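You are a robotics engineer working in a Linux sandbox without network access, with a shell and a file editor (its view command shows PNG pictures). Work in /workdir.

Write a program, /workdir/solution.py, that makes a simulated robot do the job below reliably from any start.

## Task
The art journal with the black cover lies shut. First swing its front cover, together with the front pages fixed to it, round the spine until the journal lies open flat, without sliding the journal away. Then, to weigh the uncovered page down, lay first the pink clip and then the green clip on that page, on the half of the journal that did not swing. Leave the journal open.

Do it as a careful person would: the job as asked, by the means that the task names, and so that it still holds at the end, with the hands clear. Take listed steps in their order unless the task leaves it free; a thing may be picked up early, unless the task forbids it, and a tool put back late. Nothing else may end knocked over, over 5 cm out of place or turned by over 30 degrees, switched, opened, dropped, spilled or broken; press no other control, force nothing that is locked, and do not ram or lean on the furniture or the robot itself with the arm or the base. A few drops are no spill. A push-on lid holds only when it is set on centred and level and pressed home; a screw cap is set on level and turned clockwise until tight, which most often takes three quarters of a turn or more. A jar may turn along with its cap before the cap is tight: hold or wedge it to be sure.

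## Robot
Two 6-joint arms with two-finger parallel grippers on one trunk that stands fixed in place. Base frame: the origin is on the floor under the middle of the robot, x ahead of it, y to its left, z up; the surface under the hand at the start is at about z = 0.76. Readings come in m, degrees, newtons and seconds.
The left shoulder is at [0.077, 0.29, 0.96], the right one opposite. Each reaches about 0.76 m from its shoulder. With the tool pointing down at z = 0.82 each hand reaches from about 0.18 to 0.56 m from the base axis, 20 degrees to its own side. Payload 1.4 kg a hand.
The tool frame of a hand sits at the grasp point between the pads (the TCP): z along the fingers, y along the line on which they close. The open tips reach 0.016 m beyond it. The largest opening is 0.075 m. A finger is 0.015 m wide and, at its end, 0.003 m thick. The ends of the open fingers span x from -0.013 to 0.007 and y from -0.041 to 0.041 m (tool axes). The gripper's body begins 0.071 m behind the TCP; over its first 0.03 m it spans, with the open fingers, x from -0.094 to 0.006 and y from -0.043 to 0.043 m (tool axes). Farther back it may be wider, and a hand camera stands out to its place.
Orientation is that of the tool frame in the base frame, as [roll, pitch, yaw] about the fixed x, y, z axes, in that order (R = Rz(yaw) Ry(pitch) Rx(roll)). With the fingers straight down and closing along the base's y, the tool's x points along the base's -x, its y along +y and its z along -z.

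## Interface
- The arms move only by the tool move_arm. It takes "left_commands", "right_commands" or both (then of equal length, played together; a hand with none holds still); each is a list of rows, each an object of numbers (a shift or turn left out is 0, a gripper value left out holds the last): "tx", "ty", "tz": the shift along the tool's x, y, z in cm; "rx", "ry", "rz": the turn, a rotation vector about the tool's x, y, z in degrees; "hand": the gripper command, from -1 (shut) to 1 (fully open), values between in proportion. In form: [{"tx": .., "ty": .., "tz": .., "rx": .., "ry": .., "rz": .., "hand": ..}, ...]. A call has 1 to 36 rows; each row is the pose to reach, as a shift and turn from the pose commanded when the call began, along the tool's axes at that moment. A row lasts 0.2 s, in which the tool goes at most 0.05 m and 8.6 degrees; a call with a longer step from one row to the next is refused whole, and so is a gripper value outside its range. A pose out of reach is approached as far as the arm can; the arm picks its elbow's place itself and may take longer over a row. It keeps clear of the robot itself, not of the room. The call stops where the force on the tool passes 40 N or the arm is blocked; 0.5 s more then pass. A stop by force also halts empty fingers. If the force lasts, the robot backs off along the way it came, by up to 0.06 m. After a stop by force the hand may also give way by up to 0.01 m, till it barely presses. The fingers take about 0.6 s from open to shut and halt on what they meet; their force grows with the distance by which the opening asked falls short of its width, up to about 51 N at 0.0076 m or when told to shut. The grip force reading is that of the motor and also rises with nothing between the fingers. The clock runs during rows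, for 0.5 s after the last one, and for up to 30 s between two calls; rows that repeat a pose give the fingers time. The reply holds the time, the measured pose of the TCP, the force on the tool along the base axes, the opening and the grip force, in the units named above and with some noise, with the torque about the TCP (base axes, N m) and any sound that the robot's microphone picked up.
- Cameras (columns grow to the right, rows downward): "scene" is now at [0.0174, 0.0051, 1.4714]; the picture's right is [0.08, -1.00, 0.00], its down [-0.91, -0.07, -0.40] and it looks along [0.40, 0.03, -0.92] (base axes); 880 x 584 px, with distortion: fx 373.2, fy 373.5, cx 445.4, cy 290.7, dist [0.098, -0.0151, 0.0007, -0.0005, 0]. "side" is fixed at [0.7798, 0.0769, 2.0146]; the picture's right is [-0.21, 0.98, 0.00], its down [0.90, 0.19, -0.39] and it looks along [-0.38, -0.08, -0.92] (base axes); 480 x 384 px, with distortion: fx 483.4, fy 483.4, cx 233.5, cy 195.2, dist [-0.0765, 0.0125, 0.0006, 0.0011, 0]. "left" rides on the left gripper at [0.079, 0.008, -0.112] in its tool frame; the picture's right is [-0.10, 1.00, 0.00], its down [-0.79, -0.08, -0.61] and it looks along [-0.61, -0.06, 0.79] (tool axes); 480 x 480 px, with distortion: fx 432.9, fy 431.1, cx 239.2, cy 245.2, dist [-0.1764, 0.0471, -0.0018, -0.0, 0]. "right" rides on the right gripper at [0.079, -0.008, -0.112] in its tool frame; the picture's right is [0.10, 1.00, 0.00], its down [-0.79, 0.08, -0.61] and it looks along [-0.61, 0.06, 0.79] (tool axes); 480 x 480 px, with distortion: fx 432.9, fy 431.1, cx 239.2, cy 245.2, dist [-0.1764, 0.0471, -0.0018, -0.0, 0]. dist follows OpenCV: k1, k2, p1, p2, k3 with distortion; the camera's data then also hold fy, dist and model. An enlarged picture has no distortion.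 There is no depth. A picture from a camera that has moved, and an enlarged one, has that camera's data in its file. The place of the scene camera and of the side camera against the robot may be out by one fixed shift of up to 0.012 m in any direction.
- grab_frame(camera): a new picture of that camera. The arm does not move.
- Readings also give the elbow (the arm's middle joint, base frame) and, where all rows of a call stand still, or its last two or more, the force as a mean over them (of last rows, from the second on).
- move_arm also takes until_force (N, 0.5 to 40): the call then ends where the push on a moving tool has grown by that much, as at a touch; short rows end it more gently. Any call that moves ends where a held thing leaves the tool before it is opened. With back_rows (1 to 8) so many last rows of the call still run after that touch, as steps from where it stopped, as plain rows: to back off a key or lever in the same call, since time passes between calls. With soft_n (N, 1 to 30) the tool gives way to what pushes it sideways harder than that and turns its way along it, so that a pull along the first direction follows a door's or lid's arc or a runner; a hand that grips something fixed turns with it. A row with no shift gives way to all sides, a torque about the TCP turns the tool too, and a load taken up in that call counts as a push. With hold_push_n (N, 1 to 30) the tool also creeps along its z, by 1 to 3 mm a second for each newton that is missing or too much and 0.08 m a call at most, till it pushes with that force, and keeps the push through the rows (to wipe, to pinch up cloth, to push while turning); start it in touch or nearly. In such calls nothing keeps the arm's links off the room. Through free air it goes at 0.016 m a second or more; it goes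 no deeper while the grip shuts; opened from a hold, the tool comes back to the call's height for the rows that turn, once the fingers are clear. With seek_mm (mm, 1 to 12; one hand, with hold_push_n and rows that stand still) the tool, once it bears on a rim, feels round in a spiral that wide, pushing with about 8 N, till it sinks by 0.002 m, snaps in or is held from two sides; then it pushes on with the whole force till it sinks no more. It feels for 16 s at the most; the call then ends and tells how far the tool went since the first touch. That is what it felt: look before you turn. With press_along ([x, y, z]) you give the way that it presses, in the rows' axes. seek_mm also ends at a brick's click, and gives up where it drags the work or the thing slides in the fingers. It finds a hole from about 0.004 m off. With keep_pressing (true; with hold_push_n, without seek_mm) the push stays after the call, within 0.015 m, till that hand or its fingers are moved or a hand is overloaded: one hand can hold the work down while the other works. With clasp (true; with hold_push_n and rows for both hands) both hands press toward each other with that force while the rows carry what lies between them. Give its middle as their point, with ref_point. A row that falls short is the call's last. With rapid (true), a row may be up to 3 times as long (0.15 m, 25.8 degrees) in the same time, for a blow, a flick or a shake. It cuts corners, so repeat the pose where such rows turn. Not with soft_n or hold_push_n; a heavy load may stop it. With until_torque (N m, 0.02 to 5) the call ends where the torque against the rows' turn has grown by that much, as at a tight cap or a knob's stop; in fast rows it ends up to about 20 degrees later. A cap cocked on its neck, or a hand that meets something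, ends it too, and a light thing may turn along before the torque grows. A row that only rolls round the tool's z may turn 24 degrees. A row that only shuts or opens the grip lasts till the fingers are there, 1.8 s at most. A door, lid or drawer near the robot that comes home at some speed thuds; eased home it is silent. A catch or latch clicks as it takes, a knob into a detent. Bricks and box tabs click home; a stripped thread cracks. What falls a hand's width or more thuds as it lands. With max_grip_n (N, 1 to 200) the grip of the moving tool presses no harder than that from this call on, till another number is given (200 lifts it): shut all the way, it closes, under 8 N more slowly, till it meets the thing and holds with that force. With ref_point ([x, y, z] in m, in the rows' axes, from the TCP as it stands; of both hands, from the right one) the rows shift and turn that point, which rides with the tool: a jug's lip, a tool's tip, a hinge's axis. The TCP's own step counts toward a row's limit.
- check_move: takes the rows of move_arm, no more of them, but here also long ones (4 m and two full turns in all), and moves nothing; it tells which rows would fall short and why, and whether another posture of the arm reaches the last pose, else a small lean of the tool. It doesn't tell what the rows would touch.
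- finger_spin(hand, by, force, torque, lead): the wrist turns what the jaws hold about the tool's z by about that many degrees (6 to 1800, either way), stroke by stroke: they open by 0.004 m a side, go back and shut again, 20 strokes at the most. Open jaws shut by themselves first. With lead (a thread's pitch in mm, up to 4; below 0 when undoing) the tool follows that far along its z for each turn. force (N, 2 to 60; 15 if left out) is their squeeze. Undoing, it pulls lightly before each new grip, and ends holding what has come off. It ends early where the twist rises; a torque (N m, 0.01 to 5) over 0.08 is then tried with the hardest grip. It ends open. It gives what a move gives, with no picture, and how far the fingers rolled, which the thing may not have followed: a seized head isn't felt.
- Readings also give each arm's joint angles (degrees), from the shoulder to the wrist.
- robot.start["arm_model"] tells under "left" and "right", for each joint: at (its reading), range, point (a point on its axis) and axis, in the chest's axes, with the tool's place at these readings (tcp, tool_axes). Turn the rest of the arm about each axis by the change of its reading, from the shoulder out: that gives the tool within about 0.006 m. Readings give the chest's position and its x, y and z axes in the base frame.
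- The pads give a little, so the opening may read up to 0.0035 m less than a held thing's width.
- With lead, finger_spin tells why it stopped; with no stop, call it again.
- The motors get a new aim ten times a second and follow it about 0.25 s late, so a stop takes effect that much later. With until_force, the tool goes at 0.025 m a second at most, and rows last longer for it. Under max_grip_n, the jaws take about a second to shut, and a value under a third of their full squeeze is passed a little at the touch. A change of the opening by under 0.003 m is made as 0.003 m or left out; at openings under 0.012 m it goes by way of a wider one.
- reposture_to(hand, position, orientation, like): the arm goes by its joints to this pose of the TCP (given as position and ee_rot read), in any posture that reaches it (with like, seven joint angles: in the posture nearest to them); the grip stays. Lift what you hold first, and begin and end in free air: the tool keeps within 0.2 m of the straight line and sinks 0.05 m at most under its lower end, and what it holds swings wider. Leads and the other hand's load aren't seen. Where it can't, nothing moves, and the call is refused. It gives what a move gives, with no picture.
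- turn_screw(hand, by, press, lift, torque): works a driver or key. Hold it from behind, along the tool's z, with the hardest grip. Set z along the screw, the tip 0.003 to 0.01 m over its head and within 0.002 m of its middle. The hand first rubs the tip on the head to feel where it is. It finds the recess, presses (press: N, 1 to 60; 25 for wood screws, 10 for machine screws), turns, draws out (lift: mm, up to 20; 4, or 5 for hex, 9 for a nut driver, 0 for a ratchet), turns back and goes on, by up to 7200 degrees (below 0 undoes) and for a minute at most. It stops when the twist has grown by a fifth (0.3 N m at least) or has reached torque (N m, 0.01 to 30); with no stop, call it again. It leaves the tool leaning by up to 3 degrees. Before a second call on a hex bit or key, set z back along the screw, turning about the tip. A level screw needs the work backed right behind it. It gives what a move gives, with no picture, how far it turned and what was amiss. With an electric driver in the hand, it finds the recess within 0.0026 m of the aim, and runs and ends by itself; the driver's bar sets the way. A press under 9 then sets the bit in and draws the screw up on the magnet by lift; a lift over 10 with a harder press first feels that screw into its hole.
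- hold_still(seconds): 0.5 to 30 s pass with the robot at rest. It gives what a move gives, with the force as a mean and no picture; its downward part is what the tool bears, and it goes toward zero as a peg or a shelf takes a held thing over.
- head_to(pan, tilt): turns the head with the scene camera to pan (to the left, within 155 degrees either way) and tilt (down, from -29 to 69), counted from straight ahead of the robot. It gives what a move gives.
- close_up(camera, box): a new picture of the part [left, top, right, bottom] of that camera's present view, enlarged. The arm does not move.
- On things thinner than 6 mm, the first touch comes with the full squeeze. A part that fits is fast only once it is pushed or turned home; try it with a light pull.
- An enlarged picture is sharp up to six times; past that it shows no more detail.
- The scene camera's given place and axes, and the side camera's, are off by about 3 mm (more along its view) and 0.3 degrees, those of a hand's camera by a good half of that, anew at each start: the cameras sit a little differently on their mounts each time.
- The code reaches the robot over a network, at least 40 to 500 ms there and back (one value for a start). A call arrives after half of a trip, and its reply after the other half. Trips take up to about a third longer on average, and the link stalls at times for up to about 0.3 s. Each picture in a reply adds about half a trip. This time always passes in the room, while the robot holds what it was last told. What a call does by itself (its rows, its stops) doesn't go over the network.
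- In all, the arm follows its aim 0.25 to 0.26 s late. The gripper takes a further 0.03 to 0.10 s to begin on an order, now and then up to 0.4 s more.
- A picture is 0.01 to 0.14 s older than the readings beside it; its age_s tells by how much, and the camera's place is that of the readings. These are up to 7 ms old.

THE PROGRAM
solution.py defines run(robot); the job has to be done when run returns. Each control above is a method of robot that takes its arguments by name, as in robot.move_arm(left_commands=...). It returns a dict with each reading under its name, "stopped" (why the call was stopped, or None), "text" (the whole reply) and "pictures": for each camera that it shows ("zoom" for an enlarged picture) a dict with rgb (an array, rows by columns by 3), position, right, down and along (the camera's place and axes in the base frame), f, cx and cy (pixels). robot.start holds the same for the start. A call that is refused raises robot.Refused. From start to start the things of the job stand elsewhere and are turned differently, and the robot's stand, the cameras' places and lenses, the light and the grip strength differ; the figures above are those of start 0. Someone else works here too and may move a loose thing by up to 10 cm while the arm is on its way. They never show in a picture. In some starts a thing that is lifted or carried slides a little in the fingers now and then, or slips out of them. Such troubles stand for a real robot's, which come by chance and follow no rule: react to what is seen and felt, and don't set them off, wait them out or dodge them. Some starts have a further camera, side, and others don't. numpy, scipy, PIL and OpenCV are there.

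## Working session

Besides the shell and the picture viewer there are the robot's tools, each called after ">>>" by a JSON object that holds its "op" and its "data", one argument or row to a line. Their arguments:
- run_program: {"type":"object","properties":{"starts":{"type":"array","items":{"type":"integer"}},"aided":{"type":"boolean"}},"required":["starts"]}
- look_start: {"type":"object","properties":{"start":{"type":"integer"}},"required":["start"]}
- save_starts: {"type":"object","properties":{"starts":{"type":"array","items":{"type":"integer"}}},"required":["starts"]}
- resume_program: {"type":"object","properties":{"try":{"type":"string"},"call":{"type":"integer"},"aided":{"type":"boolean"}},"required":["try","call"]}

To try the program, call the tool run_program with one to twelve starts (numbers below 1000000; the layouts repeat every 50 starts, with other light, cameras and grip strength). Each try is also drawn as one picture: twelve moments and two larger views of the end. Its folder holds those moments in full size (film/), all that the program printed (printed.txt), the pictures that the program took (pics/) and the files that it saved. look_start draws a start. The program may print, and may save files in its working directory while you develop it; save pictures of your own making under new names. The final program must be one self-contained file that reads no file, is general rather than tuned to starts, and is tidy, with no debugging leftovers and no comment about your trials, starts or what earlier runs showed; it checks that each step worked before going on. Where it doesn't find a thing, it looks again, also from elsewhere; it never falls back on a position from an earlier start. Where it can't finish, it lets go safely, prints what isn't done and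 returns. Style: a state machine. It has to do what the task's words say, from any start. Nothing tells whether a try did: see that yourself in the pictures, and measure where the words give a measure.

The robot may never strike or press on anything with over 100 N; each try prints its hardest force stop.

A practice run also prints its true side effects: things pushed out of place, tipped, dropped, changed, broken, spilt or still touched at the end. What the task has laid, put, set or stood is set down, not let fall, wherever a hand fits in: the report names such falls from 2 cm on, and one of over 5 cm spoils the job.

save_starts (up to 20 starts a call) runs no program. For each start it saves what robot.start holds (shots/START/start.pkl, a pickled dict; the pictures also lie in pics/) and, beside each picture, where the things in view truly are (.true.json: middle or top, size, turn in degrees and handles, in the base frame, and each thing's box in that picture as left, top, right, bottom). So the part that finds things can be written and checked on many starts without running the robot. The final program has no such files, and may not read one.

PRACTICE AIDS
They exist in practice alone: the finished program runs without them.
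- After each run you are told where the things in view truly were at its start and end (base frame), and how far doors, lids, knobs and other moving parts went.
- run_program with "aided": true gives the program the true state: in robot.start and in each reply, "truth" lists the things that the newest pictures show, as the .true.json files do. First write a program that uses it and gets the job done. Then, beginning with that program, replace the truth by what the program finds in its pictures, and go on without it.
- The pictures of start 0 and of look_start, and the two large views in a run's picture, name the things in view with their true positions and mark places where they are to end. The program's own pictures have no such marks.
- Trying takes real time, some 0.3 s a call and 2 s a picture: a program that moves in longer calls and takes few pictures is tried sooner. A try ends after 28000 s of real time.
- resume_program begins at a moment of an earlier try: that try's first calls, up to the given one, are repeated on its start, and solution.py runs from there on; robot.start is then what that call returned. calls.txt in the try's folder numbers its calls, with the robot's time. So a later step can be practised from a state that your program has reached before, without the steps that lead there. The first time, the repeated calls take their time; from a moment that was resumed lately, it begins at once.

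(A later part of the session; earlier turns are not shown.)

View /workdir/runs/014_start66/film.png

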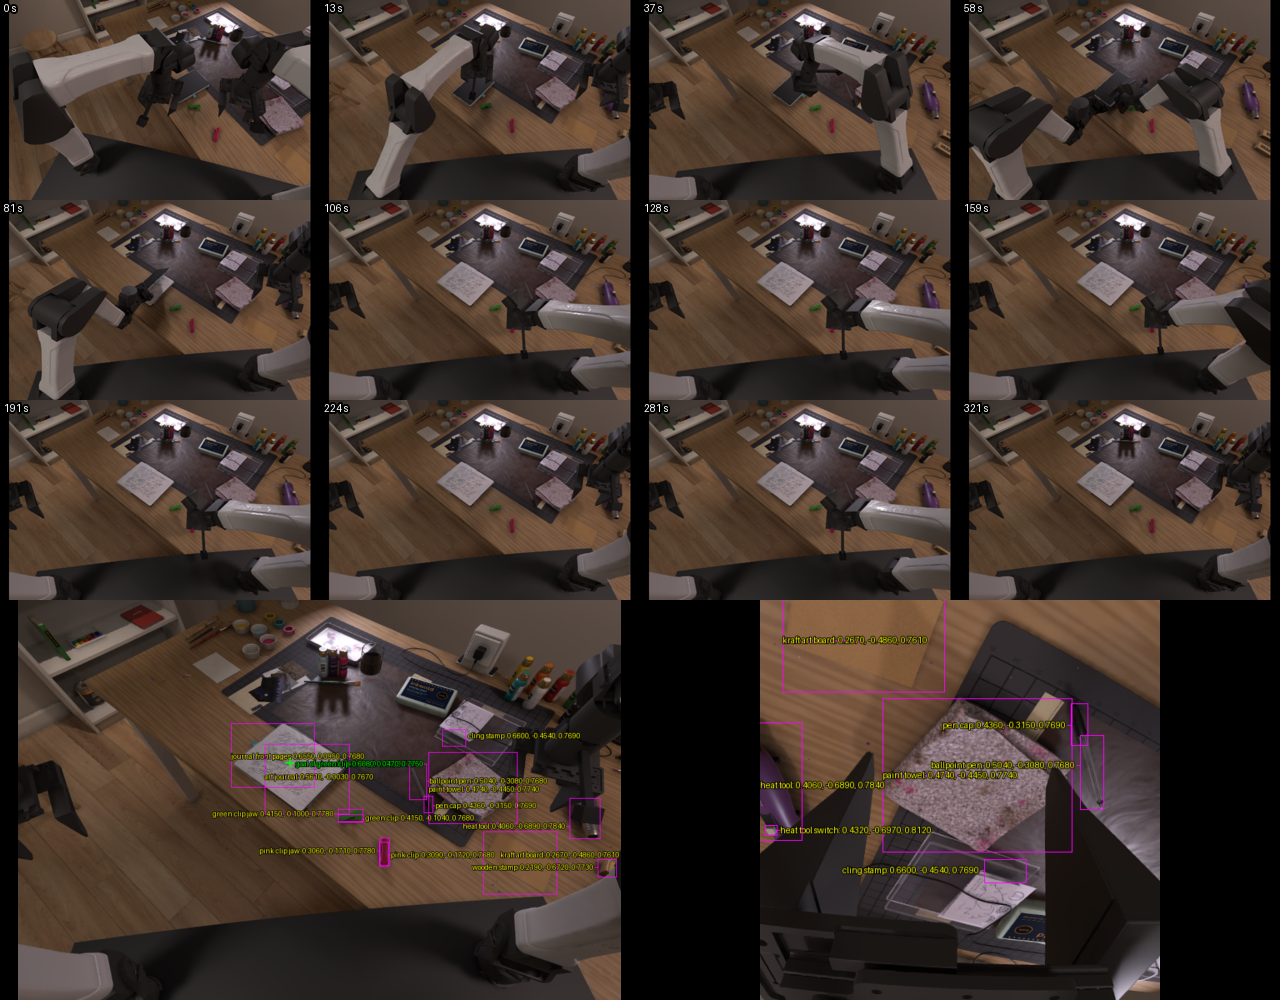

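```bash
cd /workdir; wc -l src/*; cat src/a_geom.py src/b_arm.py
```

```text
  118 src/a_geom.py
  234 src/b_arm.py
  245 src/c_see.py
   85 src/d_clip.py
   26 src/dev_clip.py
   77 src/dev_open.py
  456 src/e_job.py
   17 src/x_sweep.py
   63 src/z_dev.py
 1321 total
"""Open the art journal, then weigh its uncovered page down with the pink and the green clip.

The right hand lifts the cover by its index tab, the left hand takes it between loosely
open fingers and lowers it on the far side, and the right hand lays the clips on the page.
The journal's known outline also serves to find the true place of each hand.
All lengths are in metres; angles are in degrees unless a name says otherwise.
"""
import cv2
import numpy as np
from scipy.optimize import least_squares, minimize
from scipy.spatial import ConvexHull
from scipy.spatial.transform import Rotation

UP = np.array([0.0, 0.0, 1.0])
DESK_Z = 0.76
WORK_AREA = ((0.14, 0.86), (-0.42, 0.32))

# The journal's frame: origin in the middle of the hinge, x to the fore edge,
# y from the tail to the head, z up.
HINGE_Z = 0.7735
COVER_X = (0.003, 0.1351)
PAGE_WIDTH = 0.1325
HALF_LENGTH = 0.108
COVER_TOP = 0.0055
TAB_END = 0.1568
TAB_Y = (-0.0198, -0.0034)
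TAB_Z = 0.0036
TAB_MIDDLE = np.array([0.1465, np.mean(TAB_Y), TAB_Z])
FLAT_OPEN = 182.0

# The clips in the order of their laying, with the least tint that counts as their colour.
CLIP_TINTS = {"pink": 0.13, "green": 0.07}

# The gripper, in the tool's frame.
FULL_OPENING = 0.075
FORK_OPENING = 0.034
TIP_X, TIP_Z = 0.003, 0.016
HOOK_TIP = np.array([TIP_X, FULL_OPENING / 2, TIP_Z])
TIP_GAP = 0.004  # between the fingertips and what a gripped clip lies on


class Trouble(Exception):
    """A step could not be carried out."""


# ---------------------------------------------------------------- geometry

def unit(vector):
    vector = np.asarray(vector, float)
    return vector / np.linalg.norm(vector)


def turn(rotvec_rad):
    return cv2.Rodrigues(np.asarray(rotvec_rad, float))[0]


def turn_about(axis, degrees):
    return turn(unit(axis) * np.radians(degrees))


def rotvec_of(matrix):
    return Rotation.from_matrix(matrix).as_rotvec()


def level(degrees):
    """The level unit vector with this heading."""
    return np.array([np.cos(np.radians(degrees)), np.sin(np.radians(degrees)), 0.0])


def heading_of(vector):
    return np.degrees(np.arctan2(vector[1], vector[0]))


def tool_axes(heading, lean, roll=0.0):
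    """Fingers leaning from straight down towards a heading, then rolled about themselves."""
    down = np.diag([-1.0, 1.0, -1.0])
    return turn_about(UP, heading) @ turn_about([0, 1, 0], -lean) @ down @ turn_about(UP, roll)


class Pose:
    def __init__(self, p, R):
        self.p, self.R = np.asarray(p, float), np.asarray(R, float)

    @staticmethod
    def placing(own_point, point, R):
        """The pose with axes R that has its own_point at point."""
        return Pose(np.asarray(point) - R @ np.asarray(own_point), R)

    def __call__(self, points):
        return np.asarray(points, float) @ self.R.T + self.p

    def __matmul__(self, other):
        return Pose(self(other.p), self.R @ other.R)

    @property
    def heading(self):
        return heading_of(self.R[:, 0])

    def inverse(self):
        return Pose(-self.R.T @ self.p, self.R.T)

    def shifted(self, shift):
        return Pose(self.p + shift, self.R)

    def towards(self, other, share):
        return Pose(self.p + (other.p - self.p) * share,
                    turn(rotvec_of(other.R @ self.R.T) * share) @ self.R)

    def steps_to(self, other, stride, swing):
        """How many steps of at most this length and angle lead to the other pose."""
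        angle = np.degrees(np.linalg.norm(rotvec_of(other.R @ self.R.T)))
        return int(max(1, np.ceil(np.linalg.norm(other.p - self.p) / stride), np.ceil(angle / swing)))


def cover_pose(journal, angle):
    """The frame of the front cover when it has swung by this angle."""
    return journal @ Pose(np.zeros(3), turn_about([0, -1, 0], angle))


# ---------------------------------------------------------------- arms

class Chain:
    """Kinematics of one arm, over its six moving joints."""
    MOVING = [0, 1, 3, 4, 5, 6]
    LEAST_ELBOW_BEND = 22.0

    def __init__(self, start, side):
        model = start["arm_model"][side]
        chest = Pose(start["chest position"], np.array(start["chest axes"]).T)
        self.home = np.array(model["at"])[self.MOVING]
        self.low, self.high = np.array(model["range"], float)[self.MOVING].T
        self.low[2] = max(self.low[2], self.LEAST_ELBOW_BEND)
        self.points = chest(np.array(model["point"])[self.MOVING])
        self.axes = [unit(chest.R @ axis) for axis in np.array(model["axis"])[self.MOVING]]
        axes = Rotation.from_matrix(np.array(model["tool_axes"]).T).as_matrix()
        self.tool = chest @ Pose(model["tcp"], axes)

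    def forward(self, joints):
        """The tool's pose and its Jacobian (per radian)."""
        link, points, axes = Pose(np.zeros(3), np.eye(3)), [], []
        for point, axis, change in zip(self.points, self.axes, np.radians(joints - self.home)):
            points.append(link(point))
            axes.append(link.R @ axis)
            link = link @ Pose.placing(point, point, turn(axis * change))
        tool = link @ self.tool
        return tool, np.vstack([np.cross(axes, tool.p - np.array(points)).T, np.transpose(axes)])

    def solve(self, pose, near):
        """Joint angles for a pose, regardless of their ranges, or None."""
        joints, weight = np.array(near, float), np.array([1, 1, 1, 0.2, 0.2, 0.2])
        for _ in range(40):
            tool, jacobian = self.forward(joints)
            error = weight * np.r_[pose.p - tool.p, rotvec_of(pose.R @ tool.R.T)]
            if np.linalg.norm(error) < 5e-5:
                return joints
            jacobian = jacobian * weight[:, None]
            step = np.degrees(jacobian.T @ np.linalg.solve(jacobian @ jacobian.T + 2e-5 * np.eye(6), error))
            joints += step * min(1.0, 25.0 / np.abs(step).max())
            joints = np.clip(joints, self.low - 10, self.high + 10)
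        return None

    def between(self, start, goal, stride, swing):
        """Even steps from one joint position to another, with a limit to the tool's shift and turn in each."""
        count = 1
        while True:
            path = list(np.linspace(start, goal, count + 1))
            poses = [self.forward(joints)[0] for joints in path]
            if all(a.steps_to(b, stride, swing) == 1 for a, b in zip(poses, poses[1:])):
                return path[1:]
            count += 1 + count // 6

    def slack(self, joints):
        """The least distance of a joint from the end of its range."""
        return min((joints - self.low).min(), (self.high - joints).min())


class Hand:
    """One arm. Poses going in and out are true ones; the joints' zero errors are allowed for."""
    ROWS_A_CALL = 36
    FRICTION = np.array([0.15, 0.55, 0.35, 0.3, 0.3, 0.25])  # how far each joint trails its command

    def __init__(self, robot, side):
        self.robot, self.side = robot, side
        self.chain = Chain(robot.start, side)
        self.base = self.chain.points[0]
        self.errors = np.zeros(9)  # six joint zeros (radians) and the base's shift
        self.opening = FULL_OPENING
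        self.take_readings(robot.start)
        self.aim = self.command = self.joints  # where the joints are to go, and what they were told
        self.mount = self.read.inverse() @ Camera(robot.start["pictures"][side]).pose

    def take_readings(self, reply):
        axes = Rotation.from_euler("xyz", reply[self.side + "_ee_rot"], degrees=True).as_matrix()
        self.read = Pose(reply[self.side + "_position"], axes)
        self.width = reply[self.side + "_width"]
        self.joints = np.array(reply[self.side + "_joint angles"])[Chain.MOVING]
        exact = self.chain.solve(self.read, self.joints)
        if exact is not None:
            self.joints = exact

    def pose_at(self, joints):
        return self.chain.forward(joints + np.degrees(self.errors[:6]))[0].shifted(self.errors[6:])

    @property
    def pose(self):
        return self.pose_at(self.joints)

    def bearing(self, point):
        return heading_of(point - self.base)

    def joints_for(self, pose, near=None, slack=1.0):
        """Joint readings at which the tool truly has this pose, or None if it is out of reach."""
        joints = self.chain.solve(pose.shifted(-self.errors[6:]), self.chain.home if near is None else near)
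        if joints is None:
            return None
        joints = joints - np.degrees(self.errors[:6])
        return joints if self.chain.slack(joints) >= slack else None

    def reaches(self, *poses, slack=3.0):
        return all(self.joints_for(pose, slack=slack) is not None for pose in poses)

    def learn(self, sightings):
        """Work out the errors from pairs of joint readings and the tool's true pose (a Kalman filter)."""
        self.errors = np.zeros(9)
        doubt = np.diag(np.r_[[0.02] * 3, [0.045] * 3, 0.007, 0.007, 0.003] ** 2)
        noise = np.diag(np.r_[[0.0015] * 3, [0.006] * 3] ** 2)
        for joints, measured in sightings:
            believed = self.pose_at(joints)
            effect = np.hstack([self.chain.forward(joints)[1], np.eye(6, 3)])
            gain = doubt @ effect.T @ np.linalg.inv(effect @ doubt @ effect.T + noise)
            self.errors += gain @ np.r_[measured.p - believed.p, rotvec_of(measured.R @ believed.R.T)]
            doubt = (np.eye(9) - gain @ effect) @ doubt

    def look(self):
        """A picture from the hand's camera, with its true pose and the hand masked out."""
        camera = Camera(self.robot.grab_frame(camera=self.side)["pictures"][self.side])
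        joints = self.chain.solve(camera.pose @ self.mount.inverse(), self.joints)
        if joints is not None:
            self.joints = joints
        camera.pose = self.pose @ self.mount
        for part in gripper_parts(self.width):
            outline = cv2.convexHull(camera.project(self.pose(part)).astype(np.int32))
            cv2.fillConvexPoly(camera.hidden, outline, 1)
        return camera

    def play(self, path, opening=None, **options):
        """Run through joint positions, leading each joint by its friction."""
        if opening is not None:
            self.opening = opening
        commands = [self.command]
        for joints in path:
            drag = np.clip(commands[-1] - self.aim + 10 * (joints - self.aim), -self.FRICTION, self.FRICTION)
            commands += self.chain.between(commands[-1], joints + drag, 0.048, 8.4)
            self.aim = joints
        for first in range(1, len(commands), self.ROWS_A_CALL):
            self.send(commands[first:first + self.ROWS_A_CALL], **options)

    def send(self, commands, **options):
        """One call of the robot, with a row for each joint position."""
        origin, rows = self.chain.forward(self.command)[0].inverse(), []
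        grip = float(np.clip(2 * self.opening / FULL_OPENING - 1, -1, 1))
        for joints in commands:
            step = origin @ self.chain.forward(joints)[0]
            numbers = np.r_[step.p * 100, np.degrees(rotvec_of(step.R))].tolist()
            rows.append(dict(zip(("tx", "ty", "tz", "rx", "ry", "rz"), numbers), hand=grip))
        try:
            reply = self.robot.move_arm(**{self.side + "_commands": rows}, **options)
        except self.robot.Refused as refusal:
            self.aim = self.command
            raise Trouble(f"a move of the {self.side} arm was refused: {refusal}") from refusal
        self.take_readings(reply)
        self.command = commands[-1]
        if reply["stopped"] or self.chain.forward(self.command)[0].steps_to(self.read, 0.04, 9.0) > 1:
            self.aim = self.command = self.joints
            raise Trouble(f"the {self.side} arm stopped: {reply['stopped'] or 'it fell short'}")

    def travel(self, pose, opening=None):
        """Go through free air by the joints."""
        goal = self.joints_for(pose)
        if goal is None:
            raise Trouble(f"the {self.side} arm cannot reach {np.round(pose.p, 3)}")
        self.play(self.chain.between(self.aim, goal, 0.04, 7.0), opening)

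    def follow(self, poses, stride=0.02, lead=False):
        """Go in straight lines through the poses; with lead, aim ahead by as much as the arm now trails."""
        ahead = np.clip(self.aim - self.joints, -2.0, 2.0) if lead else 0.0
        path, joints = [], self.aim - ahead
        last = self.pose_at(joints)
        for pose in poses:
            count = last.steps_to(pose, stride, 5.6)
            for step in range(1, count + 1):
                joints = self.joints_for(last.towards(pose, step / count), joints, slack=-1.0)
                if joints is None:
                    raise Trouble(f"the {self.side} arm cannot reach {np.round(pose.p, 3)}")
                path.append(joints + ahead)
            last = pose
        self.play(path)

    def settle(self, pose, within):
        """Make up for what is left of the joints' lag by aiming beyond the pose."""
        goal = self.joints_for(pose, self.joints, slack=-1.0)
        for _ in range(2):
            if goal is not None and np.linalg.norm(self.pose.p - pose.p) > within:
                self.play([self.aim + np.clip(0.8 * (goal - self.joints), -0.8, 0.8)])

    def set_opening(self, opening, **options):
        self.play([self.aim] * 3, opening, **options)

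    def retreat(self, shift):
        """Make as much of a straight move as is in reach."""
        poses = [self.pose.shifted(shift * share) for share in (1.0, 0.75, 0.5, 0.25, 0.0)]
        self.follow([next(filter(self.reaches, poses), poses[-1])], 0.012)

    def withdraw(self, distance):
        self.retreat(-distance * self.pose.R[:, 2])

    def park(self):
        """Wait high up on this arm's own side, out of the scene camera's view."""
        heading = 25 if self.side == "left" else -25
        pose = Pose(np.r_[self.base[:2], 1.0] + 0.26 * level(heading), tool_axes(heading, 5))
        if np.linalg.norm(self.pose.p - pose.p) > 0.04:
            self.travel(pose, FULL_OPENING)

    def viewpoints(self, target, headings, distance=0.34):
        """For each heading, the steepest reachable pose with the target in clear view beyond the fingers."""
        focus = self.mount.p + unit([-0.36, 0, 0.93]) * distance
        for heading in headings:
            poses = (Pose.placing(focus, target, tool_axes(heading, lean)) for lean in range(20, 50, 5))
            pose = next(filter(self.reaches, poses), None)
            if pose is not None:
                yield pose


CAMERA_BOX = np.array([(x, y, z) for x in (0.06, 0.1) for y in (-0.03, 0.03) for z in (-0.135, -0.1)])


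def gripper_parts(width):
    """Convex point sets, in the tool's frame, that enclose the fingers, their rail and the body."""
    finger = np.array([(0.010, -0.002, 0.019), (-0.004, -0.003, 0.019), (0.010, 0.006, 0.019),
                       (0.012, 0.031, -0.05), (0.012, 0.031, -0.065), (0.012, -0.002, -0.065),
                       (-0.004, 0.005, 0.019), (-0.09, -0.002, -0.05), (-0.09, 0.018, -0.05),
                       (-0.09, -0.002, -0.07)]) + [0, width / 2, 0]
    rail = np.array([(x, y, z) for x in (0.01, 0.0) for y in np.linspace(-0.06, 0.06, 5) for z in (-0.059, -0.1)])
    body = np.array([(x, y, z) for x in (-0.094, 0.006) for y in (-0.043, 0.043) for z in (-0.071, -0.101)])
    return finger, finger * [1, -1, 1], rail, body


def clearance(poses, width, points):
    """How far the points stay outside the gripper at all of these poses (at least)."""
    local = np.vstack([pose.inverse()(points) for pose in poses])
    faces = [ConvexHull(part).equations for part in gripper_parts(width) + (CAMERA_BOX,)]
    return min((local @ face[:, :3].T + face[:, 3]).max(1).min() for face in faces)
```

```bash
cd /workdir; cat src/e_job.py
```

```text
# ---------------------------------------------------------------- looking over the desk

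class Overview:
    """The cameras that see the whole desk."""
    HEAD_POSES = ((-5, 58), (-24, 64), (14, 50))

    def __init__(self, robot):
        self.robot = robot
        self.places = [("scene", head) for head in self.HEAD_POSES]
        if "side" in robot.start["pictures"]:
            self.places.append(("side", None))
        self.name = self.head = None
        self.whole = {}
        self.rise = {"scene": 0.0, "side": 0.0}  # how much higher each camera is than it says

    def pictures(self):
        """Pictures of the work area, each from another place."""
        corners = [(x, y, DESK_Z) for x in WORK_AREA[0] for y in WORK_AREA[1]]
        for name, head in self.places:
            self.name = name
            if head not in (None, self.head):
                self.robot.head_to(pan=head[0], tilt=head[1])
                self.head = head
                self.whole.pop(name, None)
            if name not in self.whole:
                self.whole[name] = Camera(self.robot.grab_frame(camera=name)["pictures"][name])
            yield self.close_up(corners)

    def close_up(self, points):
        whole = self.whole[self.name]
        pixels = whole.project(points)
        low = np.clip(pixels.min(0), 0, whole.size - 41)
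        high = np.clip(pixels.max(0), low + 40, whole.size - 1)
        reply = self.robot.close_up(camera=self.name, box=np.r_[low, high].astype(int).tolist())
        camera = Camera(reply["pictures"]["zoom"])
        camera.pose = camera.pose.shifted(UP * self.rise[self.name])
        return camera

    def find_shut_journal(self, picture):
        for guess in guess_journal(picture)[:2]:
            camera = self.close_up(guess([(x, y, 0) for x in (-0.03, 0.19) for y in (-0.14, 0.14)]))
            journal = OUTLINE.fit(camera, guess, (0.02, 0.01, 0.1), 0.015)
            if journal is not None and abs(HINGE_Z - journal.p[2]) < 0.025:
                rise = HINGE_Z - journal.p[2]
                self.rise[self.name] += rise
                picture.pose = picture.pose.shifted(UP * rise)
                return journal.shifted(UP * rise)
        return None

    def find_journal(self):
        """The journal's pose, whether it lies open, and the picture that showed it."""
        for picture in self.pictures():
            journal = find_open_journal(picture)
            if journal is not None:
                return journal, True, picture
            journal = self.find_shut_journal(picture)
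            if journal is not None:
                return journal, False, picture
        raise Trouble("the journal is nowhere to be seen, shut or open")


# ---------------------------------------------------------------- poses of the hands

def backed(pose, distance):
    return pose.shifted(-distance * pose.R[:, 2])


def hook_pose(journal, skew, angle=0.0, out=0.0, up=0.0):
    """The wide open right hand with its lower fingertip under the tab of a cover at this angle.

    It comes in at a skew that avoids the clips; on the way up it goes deeper and swings clear of the left hand.
    """
    R = tool_axes(journal.heading + 180 + np.interp(angle, (15, 45), (skew, 12)), 50, -90)
    edge = cover_pose(journal, angle)([TAB_END, TAB_MIDDLE[1], TAB_Z])
    depth = np.interp(angle, (0, 6), (0.015, 0.02))
    return Pose.placing(HOOK_TIP, edge + depth * R[:, 2] + journal.R @ [out, 0, up], R)


def fork_pose(journal, slant, angle):
    """The left hand with a finger on either side of the tail edge of a cover at this angle.

    On the way up the fingers lie in the cover's plane, so that they do not wedge the journal away;
    on the way down they slope to the desk, so that the hand stays above it.
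    """
    slope, depth = np.interp(angle, (70, 170), (slant, 28)), 0.032
    R = tool_axes(journal.heading + 90, 90 - slope, min(90 - angle, 0))
    R = turn_about(journal.R[:, 1], max(90 - angle, 0)) @ R
    cover = cover_pose(journal, angle)
    edge = cover([0.102, -HALF_LENGTH, 0.003 - depth / 2 * R[:, 2] @ cover.R[:, 2]])
    return Pose.placing([0, 0, TIP_Z - depth], edge, R)


def fork_exit(journal, slant):
    """The left hand's last poses: with the cover all but down, slipped out from under it, and raised."""
    end = fork_pose(journal, slant, 170)
    lowest = min(end([TIP_X, side * (FORK_OPENING / 2 + 0.003), TIP_Z])[2] for side in (-1, 1))
    end = end.shifted(UP * (DESK_Z + 0.005 - lowest))
    return [end.shifted(journal.R @ shift) for shift in ([0, 0, 0], [0, -0.052, 0.007], [0, -0.065, 0.1])]


def tip_height(pose):
    """The height of the fingertips of a hand that closes along a level line."""
    return pose([TIP_X + 0.003, 0, TIP_Z])[2]


def grasp_pose(ground, heading, lean, gap=TIP_GAP):
    """Fingers on both sides of a clip whose middle is over this point, their tips just off the floor."""
    pose = Pose.placing([0, 0, TIP_Z - 0.01], ground, tool_axes(heading, lean))
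    return pose.shifted(UP * (ground[2] + gap - tip_height(pose)))


def carried(pose, floor):
    """The pose that has a clip, gripped at this floor's height, just high enough to pass over the other."""
    return pose.shifted(UP * (DESK_Z + 0.042 - floor))


# ---------------------------------------------------------------- the job

class Job:
    """A state machine: each state is a method that returns the next state, or None at the end."""
    MOST_SURVEYS = 18
    LIFT_ANGLE = 47
    FORK_STANDOFF = 0.07
    HOVER = 0.09
    CLIP_GRIP_N = 25

    def __init__(self, robot):
        self.left, self.right = Hand(robot, "left"), Hand(robot, "right")
        self.overview = Overview(robot)
        self.surveys = 0
        self.calibrated = self.is_open = False
        self.journal = None
        self.clips = {}
        self.laid = 0  # how many of the clips were set down on the page and are still there
        self.near_journal = self.skew = self.slant = self.angle = None  # for the opening under way
        self.colour = self.spots = self.spot = self.lean = self.release = None  # for the clip under way

    def run(self):
        recovery = {self.lift: self.lower_cover, self.take_over: self.free_left, self.free_left: self.lower_cover,
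                    self.pick: self.put_down, self.carry: self.put_down, self.back_off: self.survey}
        state = self.survey
        while state is not None:
            try:
                state = state()
            except Trouble as trouble:
                print(f"Trouble in {state.__name__}: {trouble}")
                state = recovery.get(state, self.back_off)
        missing = [] if self.is_open else ["the journal is not open"]
        missing += [f"the {colour} clip is not laid" for colour in list(CLIP_TINTS)[self.laid:]]
        print("Not done: " + "; ".join(missing) + "." if missing else "The journal is open, both clips are on it.")

    # ------------------------------------------------------------ looking

    def look_over_desk(self):
        self.right.park()
        self.left.park()
        self.journal, self.is_open, picture = self.overview.find_journal()
        self.clips = {colour: find_clip(picture, colour, self.journal) for colour in CLIP_TINTS}

    def survey(self):
        """With the hands clear, see how things stand and choose the next step."""
        self.surveys += 1
        if self.surveys > self.MOST_SURVEYS + 1:
            return None
        self.look_over_desk()
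        if self.is_open:
            step = self.next_clip()
        else:
            self.laid = 0
            step = self.plan_opening if self.calibrated else self.calibrate
        return step if self.surveys <= self.MOST_SURVEYS else None

    def next_clip(self):
        """Turn to the first clip that has not been laid, or is no longer on the page."""
        for count, colour in enumerate(CLIP_TINTS):
            self.clips[colour] = self.clips[colour] or self.search(colour)
            if count == self.laid or not on_page(self.journal, self.clips[colour].points):
                self.laid, self.colour = count, colour
                self.spots = [self.journal([x, y, 0]) for x in (0.082, 0.07) for y in (0.04, -0.04, 0.065, -0.065)]
                return self.plan_move
        return None

    def search(self, colour):
        """Look for a clip from the other places, and then with the right hand's camera."""
        for picture in self.overview.pictures():
            clip = find_clip(picture, colour, self.journal)
            if clip is not None:
                return clip
        for target in [np.array([x, y, DESK_Z]) for x in (0.3, 0.5) for y in (-0.3, -0.1, 0.1)]:
            for pose in self.right.viewpoints(target, [self.right.bearing(target)]):
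                self.right.travel(pose)
                clip = find_clip(self.right.look(), colour, self.journal)
                if clip is not None:
                    self.right.park()
                    return clip
        raise Trouble(f"the {colour} clip is nowhere to be seen")

    def calibrate(self):
        """Let each hand look at the shut journal, which tells where that hand truly is."""
        journal, sightings = self.journal, {self.left: [], self.right: []}
        for hand, turns in ((self.left, (90, 130, 60, 160)), (self.right, (180, 140, 210, 110))):
            for pose in hand.viewpoints(journal([0.07, 0, 0]), journal.heading + np.array(turns)):
                hand.travel(pose)
                seen = sight_journal(hand.look(), journal, (0.03, 0.1, 0.1), 0.02)
                if seen is not None:
                    sightings[hand].append((hand.joints, journal @ seen.inverse() @ hand.pose))
                if len(sightings[hand]) == 2:
                    break
            if not sightings[hand]:
                raise Trouble(f"the {hand.side} hand does not see the journal")
            hand.park()
        self.look_over_desk()
        if journal.steps_to(self.journal, 0.004, 1.5) > 1:
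            raise Trouble("the journal has been moved")
        for hand, pairs in sightings.items():
            hand.learn(pairs)
        self.calibrated = True
        return self.plan_opening

    # ------------------------------------------------------------ opening the journal

    def plan_opening(self):
        """Choose ways for both hands that are in reach; first move aside a clip that bars the tab."""
        journal = self.journal

        def fork_way(slant):
            sweep = [fork_pose(journal, slant, a) for a in (self.LIFT_ANGLE - 5, self.LIFT_ANGLE + 3, 70, 110, 140)]
            return sweep + [backed(pose, self.FORK_STANDOFF) for pose in sweep[:2]] + fork_exit(journal, slant)

        def hook_way(skew):
            arc = [hook_pose(journal, skew, angle) for angle in (0, 20, self.LIFT_ANGLE)]
            return arc + [hook_pose(journal, skew, out=0.02, up=0.06)]

        def nearest_clip(skew):
            poses = [hook_pose(journal, skew, out=out, up=-0.003) for out in (0, 0.01, 0.02)]
            return min(((clearance(poses, FULL_OPENING, clip.points), colour)
                        for colour, clip in self.clips.items() if clip is not None), default=(1.0, None))

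        slants = [slant for slant in (25, 31, 38, 46) if self.left.reaches(*fork_way(slant))]
        skews = [skew for skew in (0, 15, -15, 30) if self.right.reaches(*hook_way(skew))]
        if not slants or not skews:
            raise Trouble("the cover is out of reach")
        for skew in skews:
            if nearest_clip(skew)[0] > 0.004:
                self.skew, self.slant = skew, slants[0]
                return self.hook
        self.colour = nearest_clip(skews[0])[1]
        self.spots = [np.r_[journal([x, y, 0])[:2], DESK_Z] for x in (0.3, 0.36, 0.42) for y in (0.02, -0.04)]
        return self.plan_move

    def sight_tab(self):
        """Refresh the journal's pose from the right hand's camera."""
        seen = sight_journal(self.right.look(), self.near_journal, (0.01, 0.01, 0.02), 0.008)
        if seen is None or np.linalg.norm(seen(TAB_MIDDLE) - self.journal(TAB_MIDDLE)) > 0.016:
            raise Trouble("the tab is not where it was")
        self.near_journal = seen

    def hook(self):
        """Bring the left hand near, and the right hand's lower fingertip under the tab."""
        right, skew = self.right, self.skew
        self.near_journal, self.calibrated = self.journal, False  # a second attempt starts with new sightings
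        self.left.travel(backed(fork_pose(self.journal, self.slant, self.LIFT_ANGLE), self.FORK_STANDOFF), 0.058)
        right.travel(hook_pose(self.journal, skew, out=0.02, up=0.06), FULL_OPENING)
        self.sight_tab()
        before = hook_pose(self.near_journal, skew, out=0.02)
        right.follow([before.shifted(UP * 0.015)])
        right.follow([before], 0.006, lead=True)
        self.sight_tab()
        right.settle(hook_pose(self.near_journal, skew, out=0.02), 0.003)
        under = hook_pose(self.near_journal, skew, up=-0.001)
        right.follow([under], 0.005, lead=True)
        right.settle(under, 0.0025)
        x, y, z = self.near_journal.inverse()(right.pose(HOOK_TIP))
        if not (x < TAB_END - 0.006 and abs(y - TAB_MIDDLE[1]) < 0.007 and z < 0):
            raise Trouble("the fingertip has not got under the tab")
        return self.lift

    def check_cover(self, least):
        """Read the cover's angle off its tab, with either hand's camera."""
        for hand in (self.right, self.left):
            angle = tab_angle(hand.look(), self.near_journal)
            if angle is not None and angle >= least:
                self.angle = angle
                return
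        raise Trouble("the cover is not up")

    def lift(self):
        """Raise the cover by its tab."""
        for angle, least in ((6, None), (12, None), (20, 10), (29, None), (38, None), (self.LIFT_ANGLE, 38)):
            self.right.follow([hook_pose(self.near_journal, self.skew, angle)], 0.006, lead=True)
            if least is not None:
                self.check_cover(least)
        return self.take_over

    def take_over(self):
        """Put the left fingers loosely round the cover, and take the right hand away."""
        fork = fork_pose(self.journal, self.slant, np.clip(self.angle - 1, self.LIFT_ANGLE - 5, self.LIFT_ANGLE + 3))
        self.left.follow([backed(fork, 0.05)], 0.01)
        self.left.follow([fork], 0.01, lead=True)
        self.left.set_opening(FORK_OPENING)
        self.right.withdraw(0.06)
        self.check_cover(25)
        return self.lay_open

    def lay_open(self):
        """Swing the cover over, lower it to the desk and slip the fingers out."""
        self.right.park()
        angles = np.linspace(self.LIFT_ANGLE + 3, 162, 30)
        self.left.follow([fork_pose(self.journal, self.slant, angle) for angle in angles])
        down, out, away = fork_exit(self.journal, self.slant)
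        self.left.follow([down], 0.005, lead=True)
        self.left.follow([out], 0.005)
        self.left.follow([away])
        return self.survey

    # ------------------------------------------------------------ moving a clip

    def other_clips(self):
        return [clip for colour, clip in self.clips.items() if colour != self.colour and clip is not None]

    def grasps(self, clip, lean, askew):
        """Merit, pose and opening of the reachable grasps that close this far from square across a clip."""
        floor = clip.pose.p[2]
        journal = journal_points(self.journal, self.is_open) - UP * (floor - DESK_Z)
        neighbours = np.vstack([journal] + [other.points for other in self.other_clips()])
        openings = np.array([0.054, 0.046] if clip.on_its_side else [0.044, 0.034])
        for heading in clip.pose.heading + np.unique([askew, -askew, 180 + askew, 180 - askew]):
            aside = abs((heading - self.right.bearing(clip.pose.p) + 180) % 360 - 180)
            for shift, rise in ((0, 0), (-0.008, 0), (0.008, 0), (-0.008, 0.011)):
                grasp = grasp_pose(clip.pose([shift, 0, 0]), heading, lean, TIP_GAP + rise)
                if not self.right.reaches(grasp, backed(grasp, self.HOVER), carried(grasp, floor)):
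                    continue
                for opening in openings + 0.0005 * askew:
                    room = clearance([grasp, backed(grasp, 0.02)], opening, neighbours)
                    merit = min(room, 0.004) + 0.2 * (opening - abs(shift)) - 0.4 * rise
                    yield merit - 0.0005 * askew - 1e-5 * aside, grasp, opening

    def choose_grasp(self, clip, lean):
        """The squarest grasp in reach that keeps best clear of the neighbours, or None."""
        for askew in (0, 20, 40):
            options = list(self.grasps(clip, lean, askew))
            if options:
                return max(options, key=lambda option: option[0])
        return None

    def choose_release(self):
        """A free spot that is in reach, the steepest lean there, and the pose that sets a clip down on it."""
        def room(spot):
            return min([0.07] + [np.linalg.norm((other.pose.p - spot)[:2]) for other in self.other_clips()])

        for spot in sorted(self.spots, key=room, reverse=True):
            for lean in range(15, 46, 3):
                release = grasp_pose(spot, self.right.bearing(spot), lean)
                if self.right.reaches(release, carried(release, spot[2])):
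                    return spot, lean, release
        raise Trouble(f"no spot for the {self.colour} clip is in reach")

    def plan_move(self):
        """Choose where the clip goes, and a lean of the hand that tilts it as little as may be on the way."""
        self.spot, lean, release = self.choose_release()
        merits = {}
        for tilt in (0, -8, 8, -16, 16, -25):
            choice = self.choose_grasp(self.clips[self.colour], lean + tilt)
            if choice is not None:
                merits[tilt] = choice[0] - 0.0004 * abs(tilt)
        if not merits:
            raise Trouble(f"the {self.colour} clip is out of reach")
        tilt = max(merits, key=merits.get)
        self.lean, self.release = lean + tilt, release.shifted(UP * 0.0004 * abs(tilt))
        return self.pick

    def pick(self):
        """Close in on the clip, looking again on the way, and grip it across its waist."""
        right = self.right
        _, grasp, opening = self.choose_grasp(self.clips[self.colour], self.lean)
        right.travel(backed(grasp, self.HOVER), opening)
        for distance, lead in ((0.045, False), (0.018, True)):
            clip = find_clip(right.look(), self.colour, self.journal)
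            choice = clip and self.choose_grasp(clip, self.lean)
            if not choice or grasp.steps_to(choice[1], 0.03, 25) > 1:
                raise Trouble(f"the {self.colour} clip is not where it was")
            self.clips[self.colour] = clip
            _, grasp, right.opening = choice
            right.follow([backed(grasp, distance)], 0.012, lead)
        right.follow([grasp], 0.006, lead=True)
        right.settle(grasp, 0.003)
        if np.linalg.norm(right.pose.p - grasp.p) > 0.01:
            raise Trouble(f"the fingers do not get down beside the {self.colour} clip")
        right.set_opening(0.0, max_grip_n=self.CLIP_GRIP_N)
        self.check_grip()
        return self.carry

    def check_grip(self):
        if not 0.006 < self.right.width < 0.032:
            raise Trouble(f"the {self.colour} clip is not between the fingers")

    def carry(self):
        """Carry the clip low to its spot, coming in over the fore edge, and set it down."""
        right, floor = self.right, self.clips[self.colour].pose.p[2]
        release = self.release.shifted(UP * (tip_height(right.pose) - floor - TIP_GAP))
        above = carried(release, self.spot[2])
        entry = above.shifted(self.journal.R[:, 0] * (0.09 if self.is_open else 0.0))
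        right.follow([carried(right.pose, floor)], 0.01)
        self.check_grip()
        right.follow([entry, above])
        right.follow([release.shifted(UP * 0.012)], 0.008)
        self.check_grip()
        right.follow([release.shifted(-UP * 0.002)], 0.004, lead=True)
        self.check_grip()
        self.let_go()
        if self.is_open:
            self.laid += 1
        return self.survey

    def let_go(self):
        self.right.set_opening(self.right.width + 0.026)
        self.right.withdraw(0.08)

    # ------------------------------------------------------------ getting out of trouble

    def free_left(self):
        """Take the left fingers off the cover."""
        self.left.set_opening(0.058)
        self.left.withdraw(0.05)
        return self.lower_cover

    def lower_cover(self):
        """Let the cover down again if it still rests on the right finger."""
        x, _, z = self.near_journal.inverse()(self.right.pose(HOOK_TIP))
        angle = tab_angle(self.right.look(), self.near_journal)
        if angle is not None and angle > 4 and np.hypot(x, z) < TAB_END:
            self.right.follow([hook_pose(self.near_journal, self.skew, a) for a in np.linspace(angle, 0, 8)], 0.008)
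        return self.back_off

    def put_down(self):
        """Set whatever the right hand still holds straight down."""
        right = self.right
        if right.opening == 0 and right.width > 0.004:
            floor = HINGE_Z if on_page(self.journal, right.pose.p, -0.03) else DESK_Z
            right.retreat(UP * min(0.0, floor + TIP_GAP - tip_height(right.pose)))
            self.let_go()
        return self.back_off

    def back_off(self):
        """Draw both hands back and up, to start afresh."""
        for hand in (self.right, self.left):
            if hand.pose.p[2] < DESK_Z + 0.16:
                hand.withdraw(0.05)
                hand.retreat(UP * 0.05)
        return self.survey


def run(robot):
    Job(robot).run()
```

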